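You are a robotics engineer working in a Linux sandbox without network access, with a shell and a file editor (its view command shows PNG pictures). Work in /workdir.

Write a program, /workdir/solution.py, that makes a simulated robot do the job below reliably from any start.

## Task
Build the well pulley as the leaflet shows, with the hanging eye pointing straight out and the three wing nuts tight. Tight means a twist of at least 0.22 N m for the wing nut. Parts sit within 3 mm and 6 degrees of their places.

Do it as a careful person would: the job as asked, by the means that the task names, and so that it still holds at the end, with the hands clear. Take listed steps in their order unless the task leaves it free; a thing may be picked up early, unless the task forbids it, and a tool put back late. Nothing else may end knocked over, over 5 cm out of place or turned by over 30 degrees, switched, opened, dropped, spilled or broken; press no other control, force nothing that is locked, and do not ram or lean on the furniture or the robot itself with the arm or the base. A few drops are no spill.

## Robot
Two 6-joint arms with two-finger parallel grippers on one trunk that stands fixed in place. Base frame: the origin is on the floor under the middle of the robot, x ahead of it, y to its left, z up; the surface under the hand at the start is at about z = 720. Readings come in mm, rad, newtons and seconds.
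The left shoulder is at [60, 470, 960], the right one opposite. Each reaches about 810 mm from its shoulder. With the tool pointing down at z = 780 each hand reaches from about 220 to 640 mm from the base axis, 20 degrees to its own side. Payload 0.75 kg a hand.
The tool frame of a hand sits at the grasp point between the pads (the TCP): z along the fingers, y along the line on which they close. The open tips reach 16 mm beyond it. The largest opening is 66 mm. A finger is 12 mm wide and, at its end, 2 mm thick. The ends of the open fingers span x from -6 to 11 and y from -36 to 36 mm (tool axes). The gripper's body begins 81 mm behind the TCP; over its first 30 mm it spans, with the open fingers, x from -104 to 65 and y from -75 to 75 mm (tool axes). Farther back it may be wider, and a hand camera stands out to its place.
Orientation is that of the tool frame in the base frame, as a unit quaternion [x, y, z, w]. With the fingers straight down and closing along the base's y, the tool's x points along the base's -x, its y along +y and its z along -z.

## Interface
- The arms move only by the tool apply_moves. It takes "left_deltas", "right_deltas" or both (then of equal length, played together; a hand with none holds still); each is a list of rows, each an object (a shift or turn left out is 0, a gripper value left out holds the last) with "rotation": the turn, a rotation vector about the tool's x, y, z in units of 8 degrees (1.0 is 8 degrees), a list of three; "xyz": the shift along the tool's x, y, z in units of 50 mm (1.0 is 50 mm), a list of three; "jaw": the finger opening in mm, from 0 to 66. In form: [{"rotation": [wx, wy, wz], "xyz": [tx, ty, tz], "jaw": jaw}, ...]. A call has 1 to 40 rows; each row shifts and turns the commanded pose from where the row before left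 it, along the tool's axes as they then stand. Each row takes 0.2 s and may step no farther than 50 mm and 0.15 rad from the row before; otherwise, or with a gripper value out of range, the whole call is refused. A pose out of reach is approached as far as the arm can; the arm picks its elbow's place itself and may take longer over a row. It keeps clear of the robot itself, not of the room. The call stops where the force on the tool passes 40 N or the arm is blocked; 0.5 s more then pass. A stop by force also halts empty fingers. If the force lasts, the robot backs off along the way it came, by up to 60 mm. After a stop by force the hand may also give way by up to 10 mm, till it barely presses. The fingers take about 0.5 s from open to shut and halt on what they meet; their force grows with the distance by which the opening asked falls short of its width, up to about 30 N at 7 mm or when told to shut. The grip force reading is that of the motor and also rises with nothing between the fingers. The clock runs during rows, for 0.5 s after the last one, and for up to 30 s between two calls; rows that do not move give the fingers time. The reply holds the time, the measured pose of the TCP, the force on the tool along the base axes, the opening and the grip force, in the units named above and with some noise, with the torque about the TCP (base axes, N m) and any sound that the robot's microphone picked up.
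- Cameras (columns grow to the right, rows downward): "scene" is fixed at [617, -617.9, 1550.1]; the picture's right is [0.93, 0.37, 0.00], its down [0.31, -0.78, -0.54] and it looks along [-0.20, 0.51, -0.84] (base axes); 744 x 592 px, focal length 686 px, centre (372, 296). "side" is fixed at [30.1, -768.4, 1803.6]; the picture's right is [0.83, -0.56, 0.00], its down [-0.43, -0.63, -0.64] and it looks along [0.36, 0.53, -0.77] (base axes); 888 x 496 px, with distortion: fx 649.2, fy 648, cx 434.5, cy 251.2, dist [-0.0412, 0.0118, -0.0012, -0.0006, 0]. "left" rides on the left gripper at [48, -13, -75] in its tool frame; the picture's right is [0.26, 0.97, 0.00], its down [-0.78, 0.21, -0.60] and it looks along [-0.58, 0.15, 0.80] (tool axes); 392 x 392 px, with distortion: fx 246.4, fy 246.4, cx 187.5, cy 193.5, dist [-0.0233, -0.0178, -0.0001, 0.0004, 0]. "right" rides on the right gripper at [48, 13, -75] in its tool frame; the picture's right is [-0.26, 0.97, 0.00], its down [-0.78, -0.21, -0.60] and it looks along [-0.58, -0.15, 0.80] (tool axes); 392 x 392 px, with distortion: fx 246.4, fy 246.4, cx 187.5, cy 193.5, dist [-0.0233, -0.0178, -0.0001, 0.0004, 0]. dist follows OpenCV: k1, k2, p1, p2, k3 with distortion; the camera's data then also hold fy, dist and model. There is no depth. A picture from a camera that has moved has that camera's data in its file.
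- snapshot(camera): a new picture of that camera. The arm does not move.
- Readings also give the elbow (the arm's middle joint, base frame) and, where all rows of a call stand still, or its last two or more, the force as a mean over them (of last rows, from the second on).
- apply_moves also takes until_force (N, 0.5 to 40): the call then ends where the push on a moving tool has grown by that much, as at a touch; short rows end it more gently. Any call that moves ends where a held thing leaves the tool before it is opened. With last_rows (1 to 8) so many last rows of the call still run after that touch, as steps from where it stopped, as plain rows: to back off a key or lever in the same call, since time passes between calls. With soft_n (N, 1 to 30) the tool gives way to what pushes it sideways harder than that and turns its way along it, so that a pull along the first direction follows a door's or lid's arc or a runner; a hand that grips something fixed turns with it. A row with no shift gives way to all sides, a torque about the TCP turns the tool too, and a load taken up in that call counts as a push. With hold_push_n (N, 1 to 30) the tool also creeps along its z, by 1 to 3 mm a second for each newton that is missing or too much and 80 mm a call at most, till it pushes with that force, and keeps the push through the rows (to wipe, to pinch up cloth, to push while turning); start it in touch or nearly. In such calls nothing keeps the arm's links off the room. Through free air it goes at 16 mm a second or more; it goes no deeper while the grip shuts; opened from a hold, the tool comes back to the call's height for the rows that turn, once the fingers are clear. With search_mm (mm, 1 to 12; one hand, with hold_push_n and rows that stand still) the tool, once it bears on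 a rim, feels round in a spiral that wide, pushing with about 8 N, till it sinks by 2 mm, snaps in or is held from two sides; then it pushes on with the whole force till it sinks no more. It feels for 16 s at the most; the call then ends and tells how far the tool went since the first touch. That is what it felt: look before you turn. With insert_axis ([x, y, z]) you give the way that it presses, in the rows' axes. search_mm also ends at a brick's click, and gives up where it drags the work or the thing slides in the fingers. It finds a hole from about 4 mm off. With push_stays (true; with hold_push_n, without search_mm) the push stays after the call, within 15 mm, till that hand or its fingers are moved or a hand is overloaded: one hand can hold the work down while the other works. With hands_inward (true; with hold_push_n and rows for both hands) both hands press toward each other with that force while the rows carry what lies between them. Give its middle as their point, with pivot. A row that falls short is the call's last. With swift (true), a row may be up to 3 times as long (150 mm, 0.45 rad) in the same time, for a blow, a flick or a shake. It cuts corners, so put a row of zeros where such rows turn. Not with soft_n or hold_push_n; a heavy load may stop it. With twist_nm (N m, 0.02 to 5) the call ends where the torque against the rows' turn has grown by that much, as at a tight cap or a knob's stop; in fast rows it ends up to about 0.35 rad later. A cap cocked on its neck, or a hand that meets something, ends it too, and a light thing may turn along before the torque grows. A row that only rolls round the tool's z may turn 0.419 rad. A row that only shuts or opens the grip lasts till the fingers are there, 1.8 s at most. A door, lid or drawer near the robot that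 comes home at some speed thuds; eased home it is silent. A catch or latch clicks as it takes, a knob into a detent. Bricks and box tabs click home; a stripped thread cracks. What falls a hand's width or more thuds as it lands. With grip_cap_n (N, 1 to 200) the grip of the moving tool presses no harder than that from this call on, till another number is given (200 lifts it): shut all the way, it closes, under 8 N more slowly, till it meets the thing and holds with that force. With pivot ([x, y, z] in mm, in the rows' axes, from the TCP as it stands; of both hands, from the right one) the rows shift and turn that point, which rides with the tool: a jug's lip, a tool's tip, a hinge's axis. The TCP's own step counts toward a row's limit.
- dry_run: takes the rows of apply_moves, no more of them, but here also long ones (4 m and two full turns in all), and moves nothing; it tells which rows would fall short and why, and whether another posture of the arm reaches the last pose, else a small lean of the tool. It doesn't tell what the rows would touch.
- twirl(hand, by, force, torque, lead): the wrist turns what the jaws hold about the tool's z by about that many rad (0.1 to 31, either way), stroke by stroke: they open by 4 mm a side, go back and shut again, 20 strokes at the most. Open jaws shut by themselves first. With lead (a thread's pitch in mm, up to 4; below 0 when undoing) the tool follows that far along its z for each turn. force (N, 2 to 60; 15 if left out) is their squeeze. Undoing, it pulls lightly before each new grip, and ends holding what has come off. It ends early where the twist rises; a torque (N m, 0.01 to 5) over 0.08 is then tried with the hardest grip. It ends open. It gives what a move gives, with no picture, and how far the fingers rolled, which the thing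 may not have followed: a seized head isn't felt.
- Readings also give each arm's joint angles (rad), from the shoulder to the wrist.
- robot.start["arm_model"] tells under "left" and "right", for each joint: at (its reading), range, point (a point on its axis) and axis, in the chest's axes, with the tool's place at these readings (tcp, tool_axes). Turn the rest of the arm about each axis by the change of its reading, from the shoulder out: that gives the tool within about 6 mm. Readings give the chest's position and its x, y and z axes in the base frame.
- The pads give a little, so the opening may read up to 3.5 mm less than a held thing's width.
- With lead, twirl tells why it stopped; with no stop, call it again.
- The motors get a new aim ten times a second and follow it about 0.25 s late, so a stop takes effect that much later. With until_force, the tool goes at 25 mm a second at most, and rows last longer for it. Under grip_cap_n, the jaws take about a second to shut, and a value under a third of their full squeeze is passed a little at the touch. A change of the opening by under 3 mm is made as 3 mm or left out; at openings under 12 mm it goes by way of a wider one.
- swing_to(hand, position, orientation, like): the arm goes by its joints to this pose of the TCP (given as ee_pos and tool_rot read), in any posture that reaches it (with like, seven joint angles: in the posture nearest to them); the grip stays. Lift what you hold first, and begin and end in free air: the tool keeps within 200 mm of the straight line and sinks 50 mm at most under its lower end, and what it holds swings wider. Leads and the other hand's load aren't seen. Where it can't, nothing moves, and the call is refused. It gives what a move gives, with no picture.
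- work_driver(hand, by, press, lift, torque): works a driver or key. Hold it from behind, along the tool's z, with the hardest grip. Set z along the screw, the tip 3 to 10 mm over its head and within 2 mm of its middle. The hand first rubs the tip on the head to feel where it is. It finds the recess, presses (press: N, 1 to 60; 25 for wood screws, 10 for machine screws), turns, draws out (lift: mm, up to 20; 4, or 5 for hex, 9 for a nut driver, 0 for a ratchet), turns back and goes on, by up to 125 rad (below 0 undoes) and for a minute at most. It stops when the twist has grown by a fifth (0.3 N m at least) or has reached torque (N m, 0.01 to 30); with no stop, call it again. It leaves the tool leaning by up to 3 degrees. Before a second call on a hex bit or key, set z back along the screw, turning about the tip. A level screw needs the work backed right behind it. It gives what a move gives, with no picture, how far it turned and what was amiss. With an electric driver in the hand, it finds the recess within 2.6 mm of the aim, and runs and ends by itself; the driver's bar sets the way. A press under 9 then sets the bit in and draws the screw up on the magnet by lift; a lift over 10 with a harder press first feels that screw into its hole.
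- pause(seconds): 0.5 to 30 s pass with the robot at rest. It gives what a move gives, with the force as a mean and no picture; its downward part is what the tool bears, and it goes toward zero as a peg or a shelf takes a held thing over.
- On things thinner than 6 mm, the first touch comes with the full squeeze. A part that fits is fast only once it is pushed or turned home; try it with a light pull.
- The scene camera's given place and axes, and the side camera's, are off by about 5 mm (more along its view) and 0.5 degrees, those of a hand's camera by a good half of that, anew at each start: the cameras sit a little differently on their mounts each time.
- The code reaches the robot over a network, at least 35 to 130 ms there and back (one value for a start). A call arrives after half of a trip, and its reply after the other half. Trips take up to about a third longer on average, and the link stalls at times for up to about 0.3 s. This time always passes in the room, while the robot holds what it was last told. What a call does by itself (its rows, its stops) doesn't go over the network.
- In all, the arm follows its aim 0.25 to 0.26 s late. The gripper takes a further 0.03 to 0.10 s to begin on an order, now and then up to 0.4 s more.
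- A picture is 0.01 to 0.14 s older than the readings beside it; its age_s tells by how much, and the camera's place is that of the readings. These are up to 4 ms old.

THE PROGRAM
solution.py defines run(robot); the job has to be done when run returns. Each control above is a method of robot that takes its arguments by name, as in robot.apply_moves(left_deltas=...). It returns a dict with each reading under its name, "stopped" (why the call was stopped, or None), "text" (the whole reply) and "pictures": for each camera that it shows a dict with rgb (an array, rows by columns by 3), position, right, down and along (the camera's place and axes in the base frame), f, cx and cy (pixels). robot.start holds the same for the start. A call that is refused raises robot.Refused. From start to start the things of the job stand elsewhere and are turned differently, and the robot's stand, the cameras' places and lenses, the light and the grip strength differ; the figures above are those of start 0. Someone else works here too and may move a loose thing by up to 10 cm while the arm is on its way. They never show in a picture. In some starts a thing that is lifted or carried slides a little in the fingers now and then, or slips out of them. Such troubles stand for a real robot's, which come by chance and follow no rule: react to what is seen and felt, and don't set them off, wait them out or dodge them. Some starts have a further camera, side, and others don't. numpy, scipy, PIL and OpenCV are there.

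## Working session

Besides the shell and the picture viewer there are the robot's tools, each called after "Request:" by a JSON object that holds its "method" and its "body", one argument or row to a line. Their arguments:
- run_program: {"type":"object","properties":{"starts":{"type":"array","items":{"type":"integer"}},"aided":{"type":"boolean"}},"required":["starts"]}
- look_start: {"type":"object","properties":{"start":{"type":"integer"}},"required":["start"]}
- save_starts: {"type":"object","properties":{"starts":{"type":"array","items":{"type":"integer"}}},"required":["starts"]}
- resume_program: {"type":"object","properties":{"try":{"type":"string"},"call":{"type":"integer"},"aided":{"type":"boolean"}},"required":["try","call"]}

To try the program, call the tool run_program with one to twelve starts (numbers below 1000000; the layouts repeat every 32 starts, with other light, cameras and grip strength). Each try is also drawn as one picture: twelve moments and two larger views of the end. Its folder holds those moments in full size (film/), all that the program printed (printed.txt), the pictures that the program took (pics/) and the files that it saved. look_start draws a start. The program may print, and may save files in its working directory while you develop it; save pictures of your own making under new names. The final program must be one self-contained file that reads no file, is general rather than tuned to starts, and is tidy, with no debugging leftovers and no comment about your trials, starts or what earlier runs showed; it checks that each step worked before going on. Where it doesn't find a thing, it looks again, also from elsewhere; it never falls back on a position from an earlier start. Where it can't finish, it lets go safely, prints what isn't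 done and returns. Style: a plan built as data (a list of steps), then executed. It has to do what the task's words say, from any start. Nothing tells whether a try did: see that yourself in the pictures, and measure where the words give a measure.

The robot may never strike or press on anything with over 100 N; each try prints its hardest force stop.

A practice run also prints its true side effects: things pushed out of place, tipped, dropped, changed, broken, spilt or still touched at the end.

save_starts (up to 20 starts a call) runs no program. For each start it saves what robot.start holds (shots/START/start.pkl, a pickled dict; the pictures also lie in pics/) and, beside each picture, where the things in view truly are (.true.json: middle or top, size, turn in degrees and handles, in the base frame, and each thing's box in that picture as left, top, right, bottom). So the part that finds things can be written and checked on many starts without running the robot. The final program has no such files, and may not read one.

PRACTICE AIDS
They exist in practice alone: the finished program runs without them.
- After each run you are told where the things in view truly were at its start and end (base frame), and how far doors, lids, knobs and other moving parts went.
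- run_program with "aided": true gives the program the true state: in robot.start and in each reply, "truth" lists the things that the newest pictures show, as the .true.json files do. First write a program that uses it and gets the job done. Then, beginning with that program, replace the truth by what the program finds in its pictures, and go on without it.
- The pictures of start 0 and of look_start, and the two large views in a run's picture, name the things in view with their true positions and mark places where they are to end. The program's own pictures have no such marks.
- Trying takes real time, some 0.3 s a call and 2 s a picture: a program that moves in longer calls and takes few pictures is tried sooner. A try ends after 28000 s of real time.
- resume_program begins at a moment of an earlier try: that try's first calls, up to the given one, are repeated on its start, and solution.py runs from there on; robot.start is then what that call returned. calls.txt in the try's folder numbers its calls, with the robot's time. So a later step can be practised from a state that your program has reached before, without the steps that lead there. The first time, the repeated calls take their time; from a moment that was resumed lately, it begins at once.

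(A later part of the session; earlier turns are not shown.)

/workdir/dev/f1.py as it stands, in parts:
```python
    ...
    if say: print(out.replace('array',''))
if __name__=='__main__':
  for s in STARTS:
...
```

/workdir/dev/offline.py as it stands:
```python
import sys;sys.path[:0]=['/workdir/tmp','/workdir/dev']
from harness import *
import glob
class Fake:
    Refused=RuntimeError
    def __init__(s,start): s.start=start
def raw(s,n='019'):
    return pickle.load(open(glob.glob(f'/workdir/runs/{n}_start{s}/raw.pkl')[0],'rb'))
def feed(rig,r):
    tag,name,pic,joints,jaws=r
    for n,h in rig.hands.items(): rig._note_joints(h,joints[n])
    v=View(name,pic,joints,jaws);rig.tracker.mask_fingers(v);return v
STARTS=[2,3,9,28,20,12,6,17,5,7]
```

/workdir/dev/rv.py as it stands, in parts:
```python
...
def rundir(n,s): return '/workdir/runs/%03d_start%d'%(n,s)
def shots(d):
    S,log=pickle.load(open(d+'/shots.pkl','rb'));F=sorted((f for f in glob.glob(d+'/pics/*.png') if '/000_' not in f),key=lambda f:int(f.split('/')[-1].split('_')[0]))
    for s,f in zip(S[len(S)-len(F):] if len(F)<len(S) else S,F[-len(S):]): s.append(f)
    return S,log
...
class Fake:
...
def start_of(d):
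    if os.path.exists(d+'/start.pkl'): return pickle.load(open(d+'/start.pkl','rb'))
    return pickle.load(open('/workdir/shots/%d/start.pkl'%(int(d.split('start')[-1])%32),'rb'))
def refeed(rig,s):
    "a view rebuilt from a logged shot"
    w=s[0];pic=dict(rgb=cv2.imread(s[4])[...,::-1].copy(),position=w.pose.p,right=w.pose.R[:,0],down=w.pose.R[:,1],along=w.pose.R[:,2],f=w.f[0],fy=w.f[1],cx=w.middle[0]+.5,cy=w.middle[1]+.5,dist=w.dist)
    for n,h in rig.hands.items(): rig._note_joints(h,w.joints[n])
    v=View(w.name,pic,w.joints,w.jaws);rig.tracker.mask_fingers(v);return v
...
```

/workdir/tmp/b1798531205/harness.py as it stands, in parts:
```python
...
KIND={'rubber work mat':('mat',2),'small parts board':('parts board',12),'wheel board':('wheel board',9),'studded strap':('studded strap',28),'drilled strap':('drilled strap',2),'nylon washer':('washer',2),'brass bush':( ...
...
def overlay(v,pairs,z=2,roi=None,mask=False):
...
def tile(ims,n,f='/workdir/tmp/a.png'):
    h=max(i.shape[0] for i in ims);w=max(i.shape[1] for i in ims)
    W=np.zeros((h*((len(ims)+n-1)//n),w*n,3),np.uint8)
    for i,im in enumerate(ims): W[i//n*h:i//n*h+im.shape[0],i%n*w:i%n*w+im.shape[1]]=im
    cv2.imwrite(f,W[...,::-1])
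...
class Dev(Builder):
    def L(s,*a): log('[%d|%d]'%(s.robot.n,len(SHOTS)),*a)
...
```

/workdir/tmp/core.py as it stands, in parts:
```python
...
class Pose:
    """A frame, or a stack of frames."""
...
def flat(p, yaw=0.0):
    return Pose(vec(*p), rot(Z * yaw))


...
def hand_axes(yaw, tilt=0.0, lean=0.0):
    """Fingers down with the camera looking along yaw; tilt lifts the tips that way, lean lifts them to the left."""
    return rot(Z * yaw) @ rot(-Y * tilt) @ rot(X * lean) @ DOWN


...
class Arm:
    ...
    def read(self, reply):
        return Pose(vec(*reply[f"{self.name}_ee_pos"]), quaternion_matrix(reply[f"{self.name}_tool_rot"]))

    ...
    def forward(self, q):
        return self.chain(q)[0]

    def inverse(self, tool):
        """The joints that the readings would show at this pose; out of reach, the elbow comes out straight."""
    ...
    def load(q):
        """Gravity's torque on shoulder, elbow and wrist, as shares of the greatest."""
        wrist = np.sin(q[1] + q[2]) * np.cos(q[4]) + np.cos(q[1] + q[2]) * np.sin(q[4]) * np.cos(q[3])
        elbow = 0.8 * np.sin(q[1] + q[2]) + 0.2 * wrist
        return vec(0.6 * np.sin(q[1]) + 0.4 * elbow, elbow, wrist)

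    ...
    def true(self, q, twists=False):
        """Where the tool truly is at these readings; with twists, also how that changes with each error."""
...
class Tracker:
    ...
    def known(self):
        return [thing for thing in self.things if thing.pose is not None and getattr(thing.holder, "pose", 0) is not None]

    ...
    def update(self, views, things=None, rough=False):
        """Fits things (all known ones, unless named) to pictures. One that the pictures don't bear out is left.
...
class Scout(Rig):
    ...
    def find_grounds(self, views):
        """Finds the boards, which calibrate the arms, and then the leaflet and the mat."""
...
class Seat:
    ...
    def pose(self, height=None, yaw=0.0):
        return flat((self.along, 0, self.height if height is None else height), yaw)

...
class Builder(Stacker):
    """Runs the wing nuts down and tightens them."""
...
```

View /workdir/tmp/a.png

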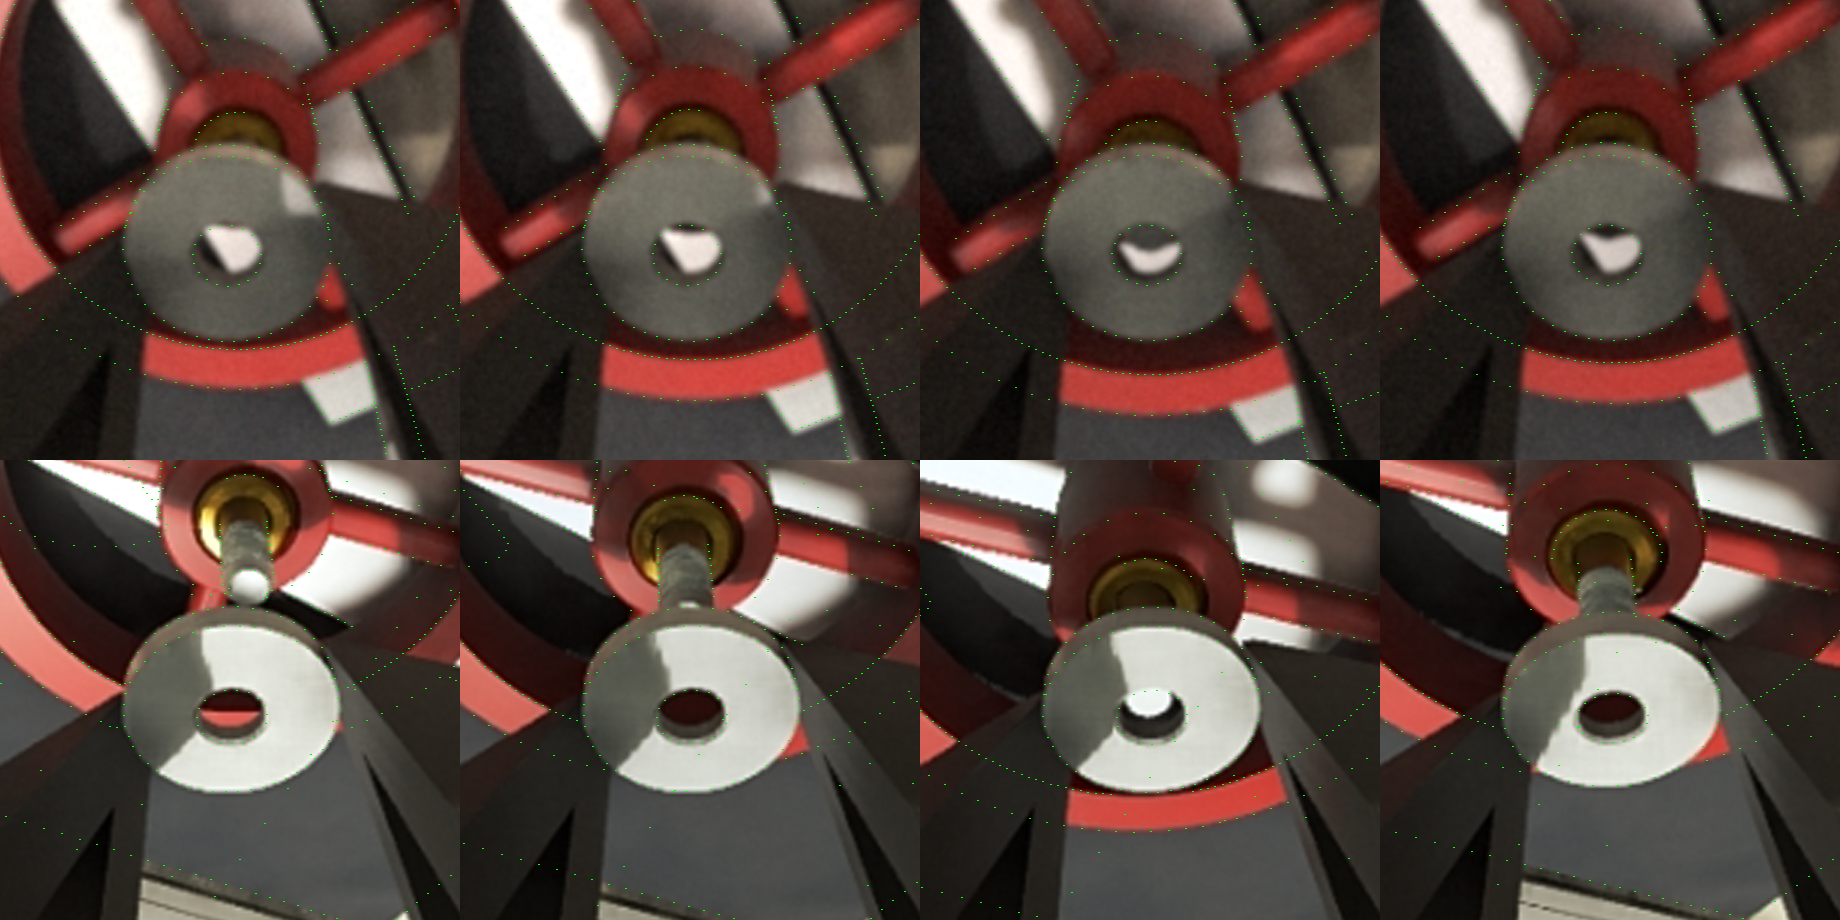

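```bash
cd /workdir/dev; python3 -c "
from rv import *
np.set_printoptions(precision=2)
def c(r,s,a,b):
    d=rundir(r,s);st=start_of(d);arm=Arm(st,'right');S,L=shots(d);aim=None
    for n,k,kw,x in L:
        if a<=n<=b:
            if k!='apply_moves': print(n,k);continue
            rows=kw.get('right_deltas',[]);q=arm.inverse(arm.read(x));p=arm.read(x)
            cmd=sum((p.R@vec(*r.get('xyz',(0,0,0)))*50 for r in rows),Z*0)
            print(n,len(rows),'cmd',cmd.round(1),'pos',p.p,'F',x['right_ft_force'],'q',(q/DEG).round(1),x['right_grip_width'])
c(23,53,377,410);print();c(23,34,379,401)"
```

```text
377 4 cmd [ -1.6  -0.3 -13.7] pos [409.2 -35.4 800.4] F [2.6, 2.3, 2.4] q [ 52.3  61.9  48.5  -3.2  67.8 -22.8] 26.6
378 snapshot
379 2 cmd [ 4.7  3.9 17.2] pos [408.7 -34.9 793.7] F [9.2, 11.6, -1.0] q [ 52.3  61.7  50.2  -3.1  65.3 -22.4] 26.6
380 2 cmd [ 0.1 -0.4  0. ] pos [408.3 -35.8 793.1] F [7.1, 10.5, -1.6] q [ 52.3  61.6  50.6  -3.1  65.  -22.6] 26.6
381 2 cmd [0.6 0.5 0. ] pos [408.3 -35.9 793.3] F [6.8, 9.9, -2.3] q [ 52.3  61.5  50.6  -3.1  65.  -22.6] 26.6
382 2 cmd [-1.   0.8  0. ] pos [409.  -36.4 793.5] F [8.0, 9.8, -2.0] q [ 52.4  61.4  50.8  -3.7  64.9 -22.4] 26.6
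383 2 cmd [ -1.9  -4.4 -18.9] pos [409.2 -35.3 793.8] F [-7.9, -10.2, 2.2] q [ 52.3  61.7  50.3  -3.3  65.2 -22.4] 26.6
384 2 cmd [ 0.6  0.9 -2.6] pos [409.4 -35.3 793.7] F [-11.2, -12.6, 5.4] q [ 52.1  61.8  50.   -2.8  65.4 -22.9] 26.6
385 2 cmd [-3.9 -2.7 -5.6] pos [409.6 -35.2 793.5] F [2.6, 3.5, 13.7] q [ 52.1  61.8  50.2  -2.8  65.2 -22.9] 26.6
386 snapshot
387 3 cmd [ 6.6  8.8 37.7] pos [408.8 -35.7 795. ] F [-1.0, -1.4, -5.3] q [ 52.1  61.6  50.1  -2.8  65.6 -23. ] 26.6
388 snapshot
389 2 cmd [-2.2 -2.5 -7.4] pos [409.4 -35.3 794.3] F [8.6, 11.7, -3.4] q [ 52.3  61.5  50.6  -3.4  64.8 -22.5] 26.6
390 2 cmd [ -4.9  -6.2 -25.6] pos [409.3 -35.3 793.8] F [-2.8, -3.3, 7.3] q [ 52.3  61.4  50.8  -3.4  64.6 -22.6] 26.6
391 2 cmd [ 0.3  0.3 -1.7] pos [409.3 -35.3 793.8] F [-2.3, -3.5, 8.0] q [ 52.3  61.5  50.6  -3.4  64.8 -22.6] 26.6
392 2 cmd [-0.3 -0.4 -2. ] pos [409.5 -35.2 793.7] F [-2.3, -2.9, 8.8] q [ 52.3  61.6  50.5  -3.4  64.8 -22.6] 26.6
393 snapshot
394 3 cmd [ 6.2  8.2 39.3] pos [408.8 -35.1 797.5] F [-1.2, -1.9, -4.5] q [ 52.4  61.2  50.4  -3.4  65.4 -22.5] 26.6
395 snapshot
396 2 cmd [-0.3 -4.7 -8.6] pos [408.1 -35.8 793.8] F [9.2, 12.9, -2.9] q [ 52.4  61.   51.6  -3.6  64.  -22.8] 26.6
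397 2 cmd [0.7 0.1 0. ] pos [409.  -35.6 794.4] F [8.7, 12.4, -2.9] q [ 52.3  60.9  51.7  -3.5  63.7 -22.9] 26.6
398 2 cmd [ -4.5  -5.9 -24.9] pos [408.2 -37.2 791.1] F [-3.6, -2.6, 1.4] q [ 52.3  60.7  52.7  -3.5  62.7 -23. ] 26.6
399 2 cmd [-1.3  1.1 -2.4] pos [408.  -37.3 790.6] F [-7.3, -9.4, 1.5] q [ 52.4  60.9  52.5  -3.8  63.  -22.7] 26.6
400 2 cmd [ 0.6 -1.7 -2.2] pos [407.9 -37.  788.8] F [-7.6, -8.0, 1.8] q [ 52.4  61.5  51.8  -3.8  63.7 -22.6] 26.6
401 2 cmd [ 1.2  2.2 -0.7] pos [408.3 -37.  785.8] F [-6.1, -7.4, 1.7] q [ 52.4  61.9  51.6  -3.8  63.6 -22.7] 26.6
402 2 cmd [-0.5 -0.8 -0. ] pos [408.8 -36.2 785.5] F [-1.5, -0.7, 0.8] q [ 52.4  61.9  51.5  -3.7  63.3 -22.6] 26.6
403 snapshot
404 5 cmd [-10.5 -10.4   8.1] pos [400.1 -48.8 793. ] F [-10.6, -14.6, 1.0] q [ 54.9  76.8  22.4 -10.5  96.6 -18.4] 26.6
405 2 cmd [-3.5 -5.8  8.3] pos [394.8 -54.5 799.8] F [-10.3, -13.2, 0.4] q [ 54.6  80.2  15.1  -9.6 104.6 -22.7] 26.6
406 2 cmd [ -9.3 -10.1   6.9] pos [387.5 -65.3 805.2] F [-10.2, -14.4, -0.1] q [ 54.5  80.7  14.1  -9.7 109.3 -23.2] 26.6
407 2 cmd [-3.6 -4.9  3.1] pos [384.1 -70.8 808.2] F [-9.4, -14.3, 2.4] q [ 54.6  80.8  13.8 -10.1 111.5 -23.8] 26.6
408 2 cmd [-2.5 -2.3  1.6] pos [381.9 -72.9 808. ] F [4.0, 4.6, 0.4] q [ 54.6  81.3  13.3 -10.1 112.7 -23.8] 26.6
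409 2 cmd [-1.  -1.4  0.9] pos [380.9 -74.2 807.4] F [3.7, 6.2, 0.4] q [ 54.5  81.5  13.1 -10.  113.2 -23.9] 26.6
410 2 cmd [ 1.   0.8 -0.6] pos [381.3 -72.9 811.1] F [-4.5, -7.6, 2.3] q [ 54.6  81.4  12.4 -10.1 113.6 -23.8] 26.6

379 7 cmd [ -2.1   2.8 -12.6] pos [516.5 -18.4 810.8] F [1.8, 2.5, 2.7] q [44.6 72.3 27.4  0.3 64.3  0.4] 26.6
380 snapshot
381 2 cmd [-1.5 -1.  -6.5] pos [514.4 -19.3 800.2] F [4.4, 3.5, 1.8] q [44.7 72.4 29.3  0.4 62.4  0.4] 26.6
382 2 cmd [ 1.5 -2.  -1.5] pos [513.8 -19.5 799.2] F [2.0, 1.8, 1.5] q [44.5 72.4 29.4  1.  62.4  0. ] 26.6
383 2 cmd [-1.7  1.6 -3. ] pos [513.5 -19.7 798. ] F [-7.3, -7.8, 2.4] q [44.5 72.5 29.3  0.9 62.5  0.2] 26.6
384 2 cmd [ 1.2  0.9 -1.6] pos [513.6 -19.5 797.9] F [-14.3, -13.7, 3.4] q [44.7 72.8 28.8  0.2 62.9  1.1] 26.6
385 2 cmd [-0.1 -3.6 -5. ] pos [513.7 -19.4 797.7] F [-13.2, -13.6, 6.4] q [44.7 72.8 28.9  0.3 62.8  1. ] 26.6
386 2 cmd [ 0.  -0.  -1.8] pos [513.9 -19.3 797.6] F [-4.4, -2.4, 10.4] q [44.7 72.9 28.7  0.3 62.9  1. ] 26.6
387 snapshot
388 3 cmd [ 5.1  5.6 37.8] pos [513.8 -19.8 802. ] F [-3.4, -2.6, -2.9] q [44.7 72.7 28.1  0.2 63.9  1.1] 26.6
389 snapshot
390 2 cmd [-0.9 -1.4 -5.2] pos [512.8 -20.5 794.6] F [13.0, 13.1, -3.0] q [44.7 72.7 29.6  0.3 62.3  0.5] 26.6
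391 2 cmd [0.8 0.4 3.6] pos [514.  -20.  797.1] F [13.0, 14.1, -2.9] q [44.4 72.2 30.2  1.1 61.5  0.1] 26.6
392 2 cmd [-0.8  2.8  4.9] pos [513.5 -20.8 799.2] F [0.1, -0.8, -3.5] q [44.5 72.1 30.   0.8 62.2  0.1] 26.6
393 2 cmd [1.3 1.4 0.9] pos [515.9 -18.7 802.4] F [7.9, 7.7, -3.5] q [44.5 71.8 30.1  0.6 61.3 -0. ] 26.6
394 2 cmd [ -7.   -6.5 -25.9] pos [513.7 -19.8 801.2] F [-4.2, -4.8, 1.4] q [44.6 71.8 30.2  0.5 61.9  0.2] 26.6
395 2 cmd [ 2.9 -0.8 -1.8] pos [514.4 -18.4 802.3] F [-4.8, -3.0, 0.9] q [44.6 72.1 29.4  0.8 62.2  0.1] 26.6
396 2 cmd [-1.4 -2.3 -4. ] pos [514.6 -19.3 800.2] F [-5.2, -5.6, 1.8] q [44.5 72.2 29.6  0.9 62.1  0.1] 26.6
397 2 cmd [-0.2  0.2 -1.3] pos [514.5 -20.1 799.1] F [1.7, 1.1, 2.5] q [44.5 72.2 29.7  0.8 62.1  0.1] 26.6
398 2 cmd [-2.   2.1 -0.7] pos [514.5 -19.7 798.8] F [0.9, 0.9, 2.8] q [44.5 72.4 29.5  0.8 62.1  0.1] 26.6
399 2 cmd [ 0.  -0.  -1.9] pos [514.2 -19.5 798.2] F [-1.5, -1.3, 4.5] q [44.5 72.4 29.6  0.8 62.   0.1] 26.6
400 2 cmd [ 0.1 -0.1 -2.2] pos [514.2 -19.4 798. ] F [-1.2, -2.7, 8.0] q [44.5 72.4 29.6  0.8 62.   0.1] 26.6
401 snapshot
```

```bash
cd /workdir/dev; grep -v "lowered left -\?0\.[0-6]" ../runs/023_start49/log.txt | cut -c1-160 | awk '/Done: put the bush/{f=1} f' | head -62
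```

```text
[198|46] Done: put the bush on the middle stud. t353 cpu43
[203|48]  inspect wheel [518 231 743] y-2 t0 s0.79 TRUE[516 246 742] y-91 t0
[203|48]  plan 24 0.1s left cost 0.83 w30 tilt 24 rise 0.0
[217|52]  took w28.8 wheel [515 231 781] y-92 t1 s0.73 TRUE[514 247 780] y-92 t1
[219|53]   refit studded strap s0.43
[232|55]   hold moved 0.8 mm 6 deg s0.73 w28.8
[242|56]   hold moved 1.6 mm 23 deg s0.45 w28.8
[253|56]   lowered left 9.8 F10 [ 7.5 -4.5 38.8] y-77 t2.1 s0.45
[254|57]   hold moved 0.2 mm 1 deg s0.33 w28.8
[254|57]   refit studded strap s0.28
[254|57] TROUBLE  the studded strap is not where it was seen t434 cpu48
[254|57]  recover
[258|58]   hold moved 0.0 mm 0 deg s0.27 w28.8
[258|58] TROUBLE  the wheel has turned in the fingers t445 cpu49
[258|58]  recover
[261|59]   hold moved 4.2 mm 15 deg s0.48 w28.8
[266|59]   lowered left 14.6 F8
[267|59]  let go wheel [577  24 750] y180 t0 s0.48 TRUE[575  46 738] y177 t0 F-3 handtilt 67
[274|61]   refit studded strap s0.33
[278|63]  inspect studded strap [464 -32 754] y-71 t2 s0.60 TRUE[463 -43 752] y-72 t7
[284|65]  inspect wheel [577  29 740] y87 t1 s0.74 TRUE[575  46 738] y177 t0
[284|65]  plan 24 0.1s left cost 1.13 w30 tilt 29 rise 0.0
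[305|69]  took w29.2 wheel [574  29 781] y178 t1 s0.69 TRUE[573  46 780] y172 t1
[307|70]   refit studded strap s0.41
[314|71]   lowered left -0.7 F2 [ 0.1 -1.  48.3] y-165 t0.5 s0.68
[315|72]   hold moved 0.6 mm 6 deg s0.62 w29.2
[320|72]   lowered left -0.9 F4 [ 0.6 -0.3 39.1] y-165 t0.4 s0.62
[321|73]   hold moved 1.8 mm 19 deg s0.44 w28.8
[330|73]   lowered left 9.9 F13 [ 0.5  1.5 38.8] y-165 t0.1 s0.44
[331|74]   hold moved 3.1 mm 22 deg s0.50 w28.8
[331|74]   refit studded strap s0.33
[331|74] TROUBLE  the studded strap is not where it was seen t580 cpu60
[331|74]  recover
[359|74]   lowered left 7.0 F3
[359|74]  let go wheel [582  27 747] y125 t20 s0.49 TRUE[579  46 745] y109 t8 F3 handtilt 56
[368|78]  inspect wheel [580  32 738] y18 t1 s0.69 TRUE[579  49 738] y108 t0
[368|78]  plan 24 0.1s left cost 1.07 w30 tilt 31 rise 0.0
[390|82]  took w29.2 wheel [580  33 785] y-163 t1 s0.66 TRUE[579  51 784] y115 t0
[402|84]   lowered left -0.7 F1 [-0.6  0.5 48.3] y-120 t0.2 s0.65
[425|87]   lowered left 0.7 F8 [1.1 0.1 8.6] y-120 t0.1 s0.65
[425|87]  let go wheel [472 -48 747] y170 t2 s0.65 TRUE[470 -32 746] y88 t1 F8 handtilt 33
[428|88]  measure True [-0.2 -0.5  7.7] y-110 t0.4 s0.88 TRUE[470 -32 746] y89 t0
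[428|88] Done: put the wheel on the bush. t712 cpu70
[433|90]  inspect washer [ 510 -337  740] y2 t0 s0.92 TRUE[ 510 -348  739] y-90 t0
[433|90]  plan 24 0.9s right cost 0.29 w28 tilt 6 rise 0.0
[448|94]  took w26.4 washer [ 510 -337  784] y-104 t0 s0.78 TRUE[ 510 -349  783] y-90 t0
[450|95]   refit studded strap s0.26
[450|95] TROUBLE  the studded strap is not where it was seen t760 cpu74
[450|95]  recover
[460|96]   lowered left 1.8 F8
[461|96]  let go washer [ 512 -336  740] y-103 t0 s0.89 TRUE[ 512 -348  739] y-89 t1 F-4 handtilt 7
[471|100]  inspect washer [ 512 -337  739] y0 t0 s0.89 TRUE[ 512 -348  739] y-89 t0
[471|100]  plan 24 0.6s right cost 0.38 w28 tilt 12 rise 0.0
[484|104]  took w26.4 washer [ 511 -337  783] y-105 t0 s0.94 TRUE[ 511 -348  783] y-89 t0
[486|105]   hold moved 1.6 mm 0 deg s0.88 w26.0
[503|107]  let go washer [467 -21 767] y-25 t2 s0.88 TRUE[470 -31 766] y-11 t2 F2 handtilt 12
[506|108]  measure True [-0.  -0.3 35. ] y45 t0.1 s0.84 TRUE[470 -31 762] y-11 t0
[506|108] Done: put the second washer on the middle stud. t852 cpu79
[516|113]  inspect sleeve None
[516|113]  look_over
[531|120]  inspect sleeve [356 -79 728] y-8 t90 s0.89 TRUE[358 -89 728] y171 t90
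[531|120]  plan 24 0.4s None
```

```bash
cd /workdir/dev; head -24 ../runs/023_start49/log.txt | cut -c1-150; cat > q6.py <<'E'
from rv import *
d=rundir(23,49);S,L=shots(d);st=start_of(d);rig=Builder(Fake(st));views=[refeed(rig,x) for x in S[:12]]
u=rig.tracker.update
def upd(v,t=None,r=False):
    u(v,t,r)
    if t: print(v[0].name,t[0].kind,t[0].pose.p,'s%.2f shown %d'%(t[0].support,t[0].shown),(rig.left.errors[:6]/DEG),(rig.right.errors[:6]/DEG))
rig.tracker.update=upd
rig.find_grounds(views)
tile([overlay(v,[(t.shape,t.pose) for t in rig.tracker.known()],1) for v in views],4)
E
python3 q6.py
```

```text
[0|0]  raster 0
[26|12]  look_over
[37|17]    studded strap [541 -24 752] y-82 t0 s0.90 TRUE[547 -39 753] y-83 t0
[37|17]    drilled strap [521 346 740] y178 t2 s0.00 TRUE[519 361 739] y-1 t0
[37|17]    wheel [515 231 743] y87 t1 s0.00 TRUE[516 246 742] y-91 t0
[37|17]    eye [ 630 -336  737] y-119 t4 s0.00 TRUE[ 631 -351  736] y-118 t5
[37|17]    washer [ 509 -336  740] y7 t0 s0.00 TRUE[ 510 -348  739] y-90 t0
[37|17]    washer [ 508 -278  741] y-8 t0 s0.00 TRUE[ 510 -290  739] y-90 t0
[37|17]    bush [ 410 -297  743] y0 t0 s0.00 TRUE[ 411 -306  742] y-90 t0
[37|17]    sleeve [ 395 -173  728] y29 t95 s0.00 TRUE[ 398 -183  728] y-150 t90
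[37|17]    nut [ 441 -280  744] y90 t0 s0.00 TRUE[ 443 -290  739] y-90 t0
[37|17]    nut [ 459 -336  737] y-53 t117 s0.00 TRUE[ 460 -348  735] y-54 t117
[37|17]    nut [ 552 -218  737] y169 t114 s0.00 TRUE[ 555 -231  735] y166 t117
[37|17] Done: find the kit. t100 cpu34
[41|19]  inspect studded strap [540 -26 753] y-82 t0 s0.90 TRUE[547 -39 753] y-83 t0
[41|19]  plan 351 0.1s right cost 0.62 w8 tilt 24 rise 0.0
[63|23]  took w7.6 studded strap [538 -28 757] y-82 t1 s0.96 TRUE[544 -41 758] y-84 t0
[65|24]   hold moved 2.1 mm 1 deg s0.99 w7.6
[82|24]  let go studded strap [486 -45 752] y-82 t1 s0.99 TRUE[492 -56 753] y-82 t0 F-6 handtilt 23
[89|26]  inspect studded strap [486 -44 753] y-82 t0 s0.64 TRUE[492 -56 753] y-82 t0
[89|26] Done: lay the studded strap on the mat. t198 cpu36
[94|28]  inspect washer [ 509 -278  740] y0 t0 s0.92 TRUE[ 510 -290  739] y-90 t0
[94|28]  plan 24 0.7s right cost 0.37 w28 tilt 12 rise 0.0
[108|32]  took w26.0 washer [ 508 -279  783] y-104 t0 s0.91 TRUE[ 509 -291  783] y-90 t0
right parts board [ 518.1 -289.4  720. ] s0.92 shown 3274 [0. 0. 0. 0. 0. 0.] [ 0.2 -0.   0.  -0.6 -0.7  2.5]
left wheel board [512.5 270.2 720. ] s0.89 shown 3650 [ 0.5 -0.5  0.2 -8.  -1.1 -0.8] [ 0.2 -0.   0.  -0.6 -0.7  2.5]
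right mat [547.9 -36.7 720. ] s0.89 shown 2384 [ 0.5 -0.5  0.2 -8.  -1.1 -0.8] [ 0.4 -0.1  0.2 -0.6 -0.9  2.5]
left mat [549.7 -40.4 720. ] s0.81 shown 1761 [ 2.8 -0.6  0.4 -8.  -1.3 -0.8] [ 0.  -0.2  0.2 -0.6 -0.9  2.5]
```

View /workdir/tmp/a.png

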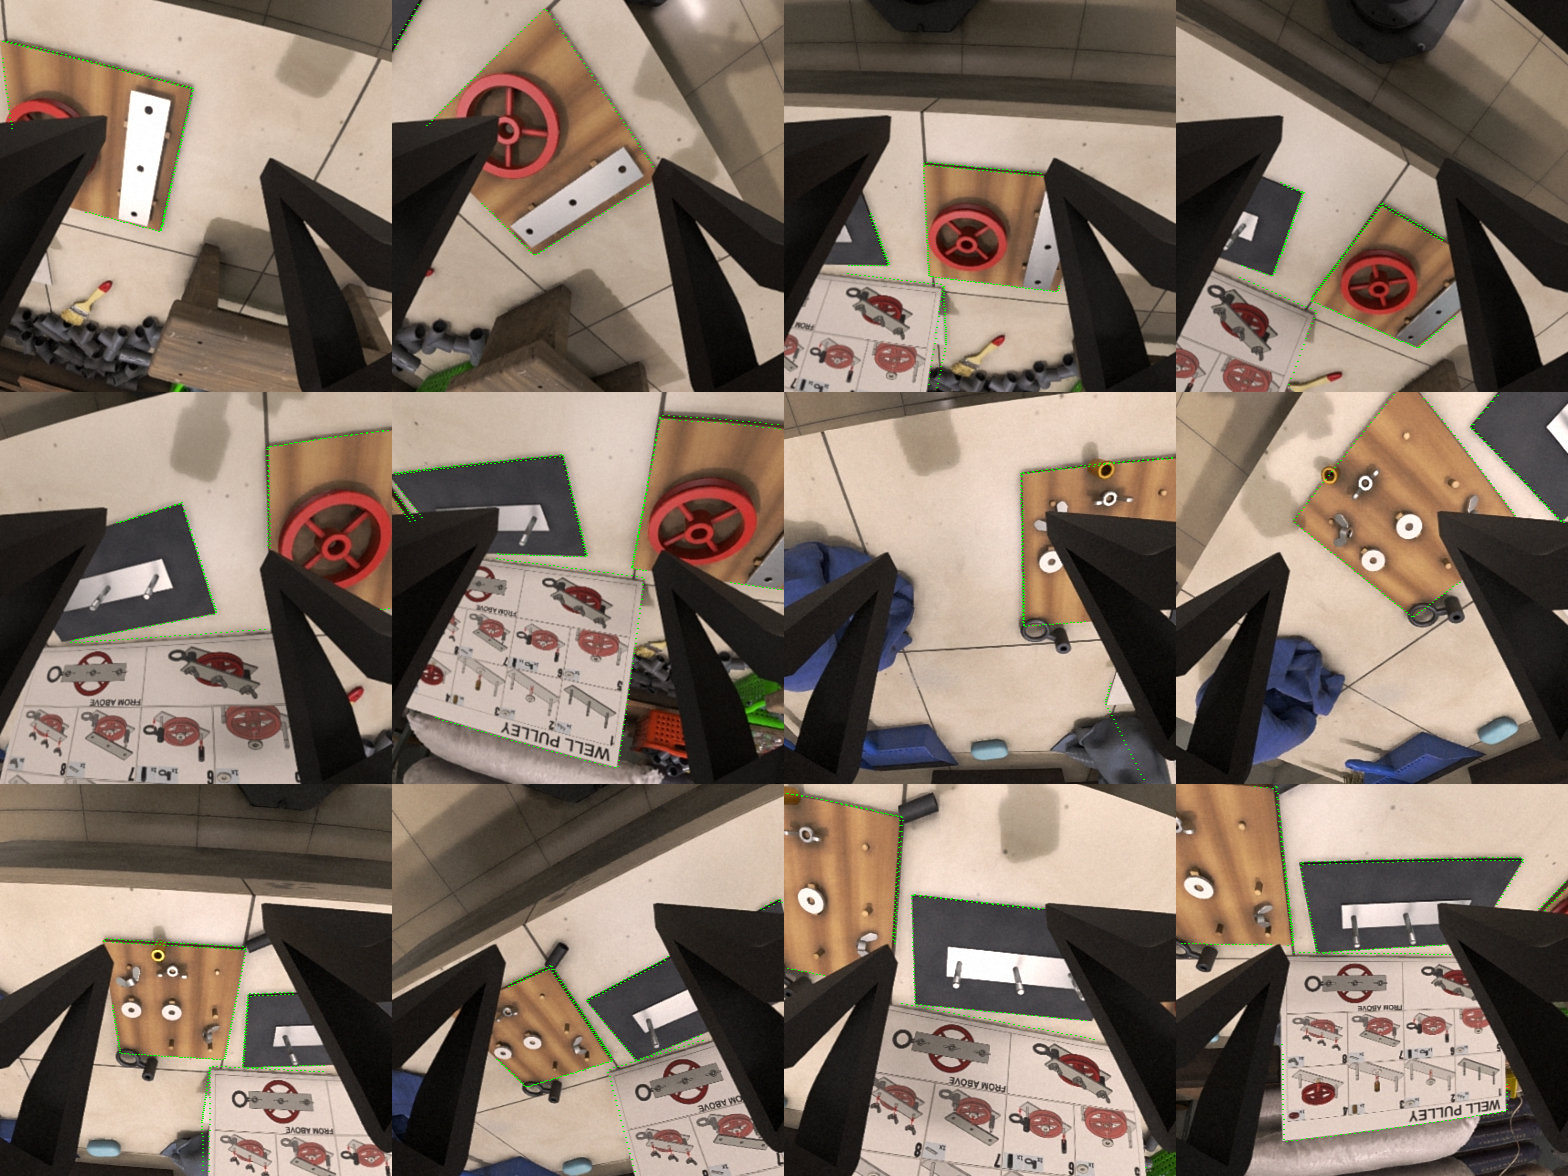

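```bash
cd /workdir/dev; cat > q7.py <<'E'
from offline import *
from rv import rundir,shots,refeed,start_of
np.set_printoptions(precision=1,suppress=True,linewidth=200)
Arm.SPREAD[:6]=vec(1.5,1,1,4,2.5,4)*DEG;Arm.SPREAD[9:12]=3,3,2
E=[]
def surveys():
    for s in STARTS:
        st,R,_=raw(s);rig=Builder(Fake(st));yield s,rig,[feed(rig,r) for r in R[:12]],st['truth']
    for r,ss in ((21,(21,4)),(23,(53,68,35,44,52,34,38,49))):
      for s in ss:
        d=rundir(r,s);S,L=shots(d);st=start_of(d);T={}
        for n,k,kw,x in L[:30]:
            for t in x.get('truth',[]): T.setdefault(t['name'],t)
        rig=Builder(Fake(st));yield s,rig,[refeed(rig,x) for x in S[:12]],list(T.values())
if __name__=='__main__':
  for s,rig,V,T in surveys():
    for th in rig.tracker.things[:3]:
        t=[t for t in T if KIND.get(t['name'],[0])[0]==th.kind][0]
        rig.tracker.put(th,flat((*t['centre'][:2],TABLE),t['yaw']*DEG),(.3,.3,.1,.001,.001,.005))
    for h,b in (('right',rig.parts_board),('left',rig.wheel_board)):
        v=[x for x in V if x.name==h];rig.tracker.update(v,[b],True);rig.tracker.update(v,[b,rig.mat])
        e=rig.hands[h].errors;E.append(e.copy());print(s,h[0],e[:9]/DEG,e[9:12],'s%.2f %.2f'%(b.support,rig.mat.support))
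  E=np.array(E);r=np.sqrt((E**2).mean(0));print('rms',r[:9]/DEG,r[9:12],r[12:14]/DEG,r[14:16],r[22:25],r[25:]/DEG)
E
timeout 560 python3 q7.py
```

```text
2 r [ 0.3  0.2  0.7 -0.3  2.3 -0.1 -0.2 -0.   0. ] [ 8.3 -2.  -0. ] s0.86 0.86
2 l [-1.   0.1 -0.3  3.2 -0.5  2.4 -0.1  0.1 -0. ] [-3.3 -0.  -1.5] s0.96 0.87
3 r [-1.1  0.2  0.5  2.9  0.2  4.4 -0.2  0.   0. ] [ 3.8 -1.4 -0.9] s0.88 0.98
3 l [-0.2  0.  -0.1  0.3  0.1 -1.8  0.   0.  -0.1] [2.5 1.  0.8] s0.96 0.97
9 r [ 0.5 -0.2  0.2 -1.8  0.6 -0.4 -0.3 -0.  -0. ] [ 0.7  1.4 -0.6] s0.91 0.80
9 l [-0.5 -0.1  0.2  1.4 -1.  -5.  -0.   0.   0. ] [-2.3 -1.7 -1.2] s1.00 0.90
28 r [-0.6 -0.2 -0.2  2.6  0.7  2.9 -0.   0.   0. ] [-0.7 -2.9  0. ] s0.88 0.85
28 l [ 0.3 -0.1 -0.1 -1.   1.3  3.9 -0.1  0.  -0.1] [ 3.2  0.3 -2.2] s0.90 0.86
20 r [ 0.3  0.1 -0.3 -2.   1.3 -4.5 -0.  -0.   0. ] [0.7 2.8 0.1] s0.96 0.82
20 l [ 0.7  0.2 -0.5 -1.9 -1.6  2.  -0.1 -0.1 -0. ] [-7.3  0.6 -0.5] s0.95 0.76
12 r [-0.  -1.6  0.5  1.3 -0.6 -2.9  0.   0.1  0. ] [-0.3 -1.9 -1. ] s0.92 0.89
12 l [ 0.1  0.   0.2  0.2  1.5  2.5 -0.1  0.  -0.3] [ 5.1 -1.7 -0.5] s0.86 0.83
6 r [ 0.6  0.3 -0.6 -2.1  1.9  2.9 -0.1 -0.   0. ] [ 2.9  2.2 -0.6] s0.95 0.94
6 l [ 0.1 -0.4 -0.4 -0.1 -1.4 -2.1  0.1  0.1  0.3] [-5.9  0.3 -0.2] s0.93 0.86
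17 r [ 0.   0.2  0.5 -0.6 -1.6  2.1 -0.2  0.  -0. ] [-3.9 -0.1 -0.3] s0.88 0.87
17 l [ 2.9 -0.5 -0.2 -7.7 -0.6 -1.2 -0.  -0.   0.2] [-3.6  3.6 -0.8] s0.95 0.81
5 r [-1.3 -0.3  0.   3.5 -3.3 -1.5  0.1  0.   0. ] [-11.7  -1.6   0.3] s0.90 0.70
5 l [-1.   0.5 -0.7  3.6 -0.1  0.2 -0.3 -0.  -0.1] [-4.8 -2.6 -1.9] s0.97 0.93
7 r [-1.7 -0.5  0.6  5.1 -1.4 -3.5  0.2  0.  -0. ] [-2.3 -1.2  0.2] s0.97 0.86
7 l [ 0.3 -0.7  0.6 -1.8 -1.3 -2.8 -0.   0.1  0.2] [-0.4  3.  -0.4] s0.97 0.76
21 r [-0.8  0.1  0.1  2.3  1.7  0.3 -0.1 -0.1 -0.3] [ 5.6 -2.8 -0.4] s0.93 0.78
21 l [-0.2  0.   0.1  0.7  1.3  2.1 -0.1 -0.1 -0. ] [4.  0.1 0. ] s0.86 0.94
4 r [ 0.5  0.2 -0.2 -1.5 -0.5 -3.5 -0.  -0.   0. ] [-3.   0.1 -0.3] s0.93 0.86
4 l [ 0.7  0.3 -0.5 -1.7 -0.9 -2.3 -0.2 -0.1 -0.4] [-5.2  0.9 -0.2] s0.95 0.93
53 r [-0.6 -0.2 -0.4  2.1  2.4  0.3 -0.1  0.   0.2] [ 6.5 -3.1 -0.9] s0.92 0.85
53 l [-0.3 -0.1 -0.1  0.8  1.4  1.7 -0.1 -0.   0.1] [ 3.1 -0.6  0.3] s0.84 0.98
68 r [ 0.4 -0.2 -0.1 -1.6 -0.4 -3.2  0.2  0.1  0.1] [-2.3  0.5  1. ] s0.94 0.82
68 l [ 0.6 -0.3 -0.7 -1.7 -0.3 -2.   0.1 -0.  -0. ] [-5.3  1.7  2.1] s0.96 0.83
35 r [-0.8 -0.2  0.2  2.5  0.7  4.8 -0.1  0.   0.1] [ 3.7 -2.4  0.3] s0.95 0.98
35 l [-0.1  0.  -0.   0.1  0.  -1.4  0.  -0.1 -0.1] [ 1.9 -0.4 -0.3] s0.93 0.99
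44 r [-0.1 -0.4  0.5  1.  -1.3 -2.8 -0.1 -0.  -0.1] [-2.8 -1.  -0.2] s0.91 0.78
44 l [-0.   0.2  0.   0.2  1.7  2.3 -0.2 -0.  -0.2] [ 4.8  0.6 -0.1] s0.80 0.75
52 r [ 0.4  0.2 -0.3 -1.9  1.3 -4.7  0.  -0.   0. ] [1.4 1.9 0.1] s0.90 0.89
52 l [ 0.7 -0.1 -0.2 -1.9 -1.7  1.5  0.1 -0.   0. ] [-6.8  1.5  0.8] s0.90 0.78
34 r [ 0.2 -0.   0.5 -0.4  2.3  0.1 -0.1  0.1 -0.2] [ 8.8 -1.5  1.5] s0.87 0.86
34 l [-1.  -0.1 -0.1  3.3 -0.5  1.9 -0.1  0.   0. ] [-4.7 -0.   0.5] s0.91 0.91
38 r [ 0.5  0.5 -0.5 -2.   1.7  3.2 -0.1 -0.  -0. ] [2.7 2.7 0.1] s0.95 0.95
38 l [ 0.1 -0.2 -0.3 -0.3 -1.3 -1.8  0.2  0.  -0. ] [-4.1 -0.1 -0.2] s0.87 0.90
49 r [ 0.2 -0.2  0.3 -0.7 -1.1  2.7 -0.   0.1 -0.2] [-3.   0.5  0.6] s0.92 0.85
49 l [ 2.9 -0.9  0.6 -8.  -1.4 -0.8  0.1  0.   0. ] [-2.5  1.9  0.2] s0.90 0.81
rms [0.9 0.4 0.4 2.6 1.4 2.7 0.1 0.1 0.1] [4.6 1.7 0.8] [0.1 0.1] [0.6 0.6] [1.9 1.9 1.8] [0.2 0.2 0. ]
```

```bash
cd /workdir/dev; sed -i 's/Arm.SPREAD\[9:12\]=3,3,2/Arm.SPREAD[9:12]=6,4,2;Arm.SPREAD[1:3]=1.5*DEG/; s/;print(s,h\[0\].*$//; s/  E=np.array(E);/  E=np.array(E);np.save("..\/tmp\/E.npy",E);/' q7.py; timeout 560 python3 q7.py; cat > q8.py <<'E'
from offline import *
np.set_printoptions(precision=2,suppress=True,linewidth=200)
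E=np.load('../tmp/E.npy');st=pickle.load(open('../shots/3/start.pkl','rb'))
for i,h in enumerate(('right','left')):
    arm=Arm(st,h);side=-1 if h=='right' else 1
    for x,y,z in ((300,300,780),(420,300,780),(520,300,780),(420,150,780),(420,30,780),(420,450,780),(350,150,950),(400,335,960)):
        q=arm.inverse(Pose(vec(x,side*y,z),hand_axes(0)));D=[]
        for e in E[i::2]: arm.errors=e.copy();arm.errors[16:22]=0;D.append(arm.true(q).p-arm.forward(q).p)
        print(h,x,y,z,np.sqrt((np.array(D)**2).mean(0)),np.abs(D).max(0))
print(np.corrcoef(E[:,[0,1,2,3,4,5,9,10,11]].T))
E
python3 q8.py
```

```text
rms [0.9 0.4 0.5 2.6 1.4 2.7 0.1 0.1 0.1] [5.1 1.9 0.8] [0.1 0.1] [0.6 0.5] [1.9 1.8 1.8] [0.2 0.2 0. ]
right 300 300 780 [1.32 3.93 2.01] [2.83 9.88 5.65]
right 420 300 780 [1.22 2.9  2.61] [2.88 7.02 8.31]
right 520 300 780 [1.09 2.36 3.14] [ 2.84  5.49 10.62]
right 420 150 780 [1.35 4.1  3.14] [ 3.42  9.68 10.46]
right 420 30 780 [1.78 4.54 3.7 ] [ 3.67 10.3  12.68]
right 420 450 780 [1.42 1.34 2.36] [3.38 2.59 7.25]
right 350 150 950 [2.73 4.46 2.72] [5.61 9.97 7.64]
right 400 335 960 [1.94 2.74 2.34] [4.1  5.76 5.56]
left 300 300 780 [0.89 2.9  2.01] [1.93 5.27 4.16]
left 420 300 780 [1.02 2.03 2.41] [2.49 3.62 5.14]
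left 520 300 780 [1.06 1.72 2.79] [2.7  3.22 6.11]
left 420 150 780 [1.15 3.01 3.  ] [2.3  5.38 6.82]
left 420 30 780 [1.76 3.25 3.59] [2.91 5.82 8.58]
left 420 450 780 [1.33 1.45 2.1 ] [2.35 4.19 4.72]
left 350 150 950 [2.27 3.2  3.04] [4.47 5.79 7.16]
left 400 335 960 [1.36 2.48 2.57] [3.41 5.6  6.69]
[[ 1.   -0.15 -0.06 -0.98 -0.02 -0.14 -0.06  0.65  0.13]
 [-0.15  1.   -0.55  0.08  0.27  0.29  0.01  0.1   0.04]
 [-0.06 -0.55  1.    0.09 -0.03  0.01  0.4  -0.32 -0.  ]
 [-0.98  0.08  0.09  1.    0.02  0.17  0.07 -0.74 -0.16]
 [-0.02  0.27 -0.03  0.02  1.    0.3   0.88 -0.16  0.08]
 [-0.14  0.29  0.01  0.17  0.3   1.    0.28 -0.18 -0.08]
 [-0.06  0.01  0.4   0.07  0.88  0.28  1.   -0.28  0.05]
 [ 0.65  0.1  -0.32 -0.74 -0.16 -0.18 -0.28  1.    0.17]
 [ 0.13  0.04 -0.   -0.16  0.08 -0.08  0.05  0.17  1.  ]]
```

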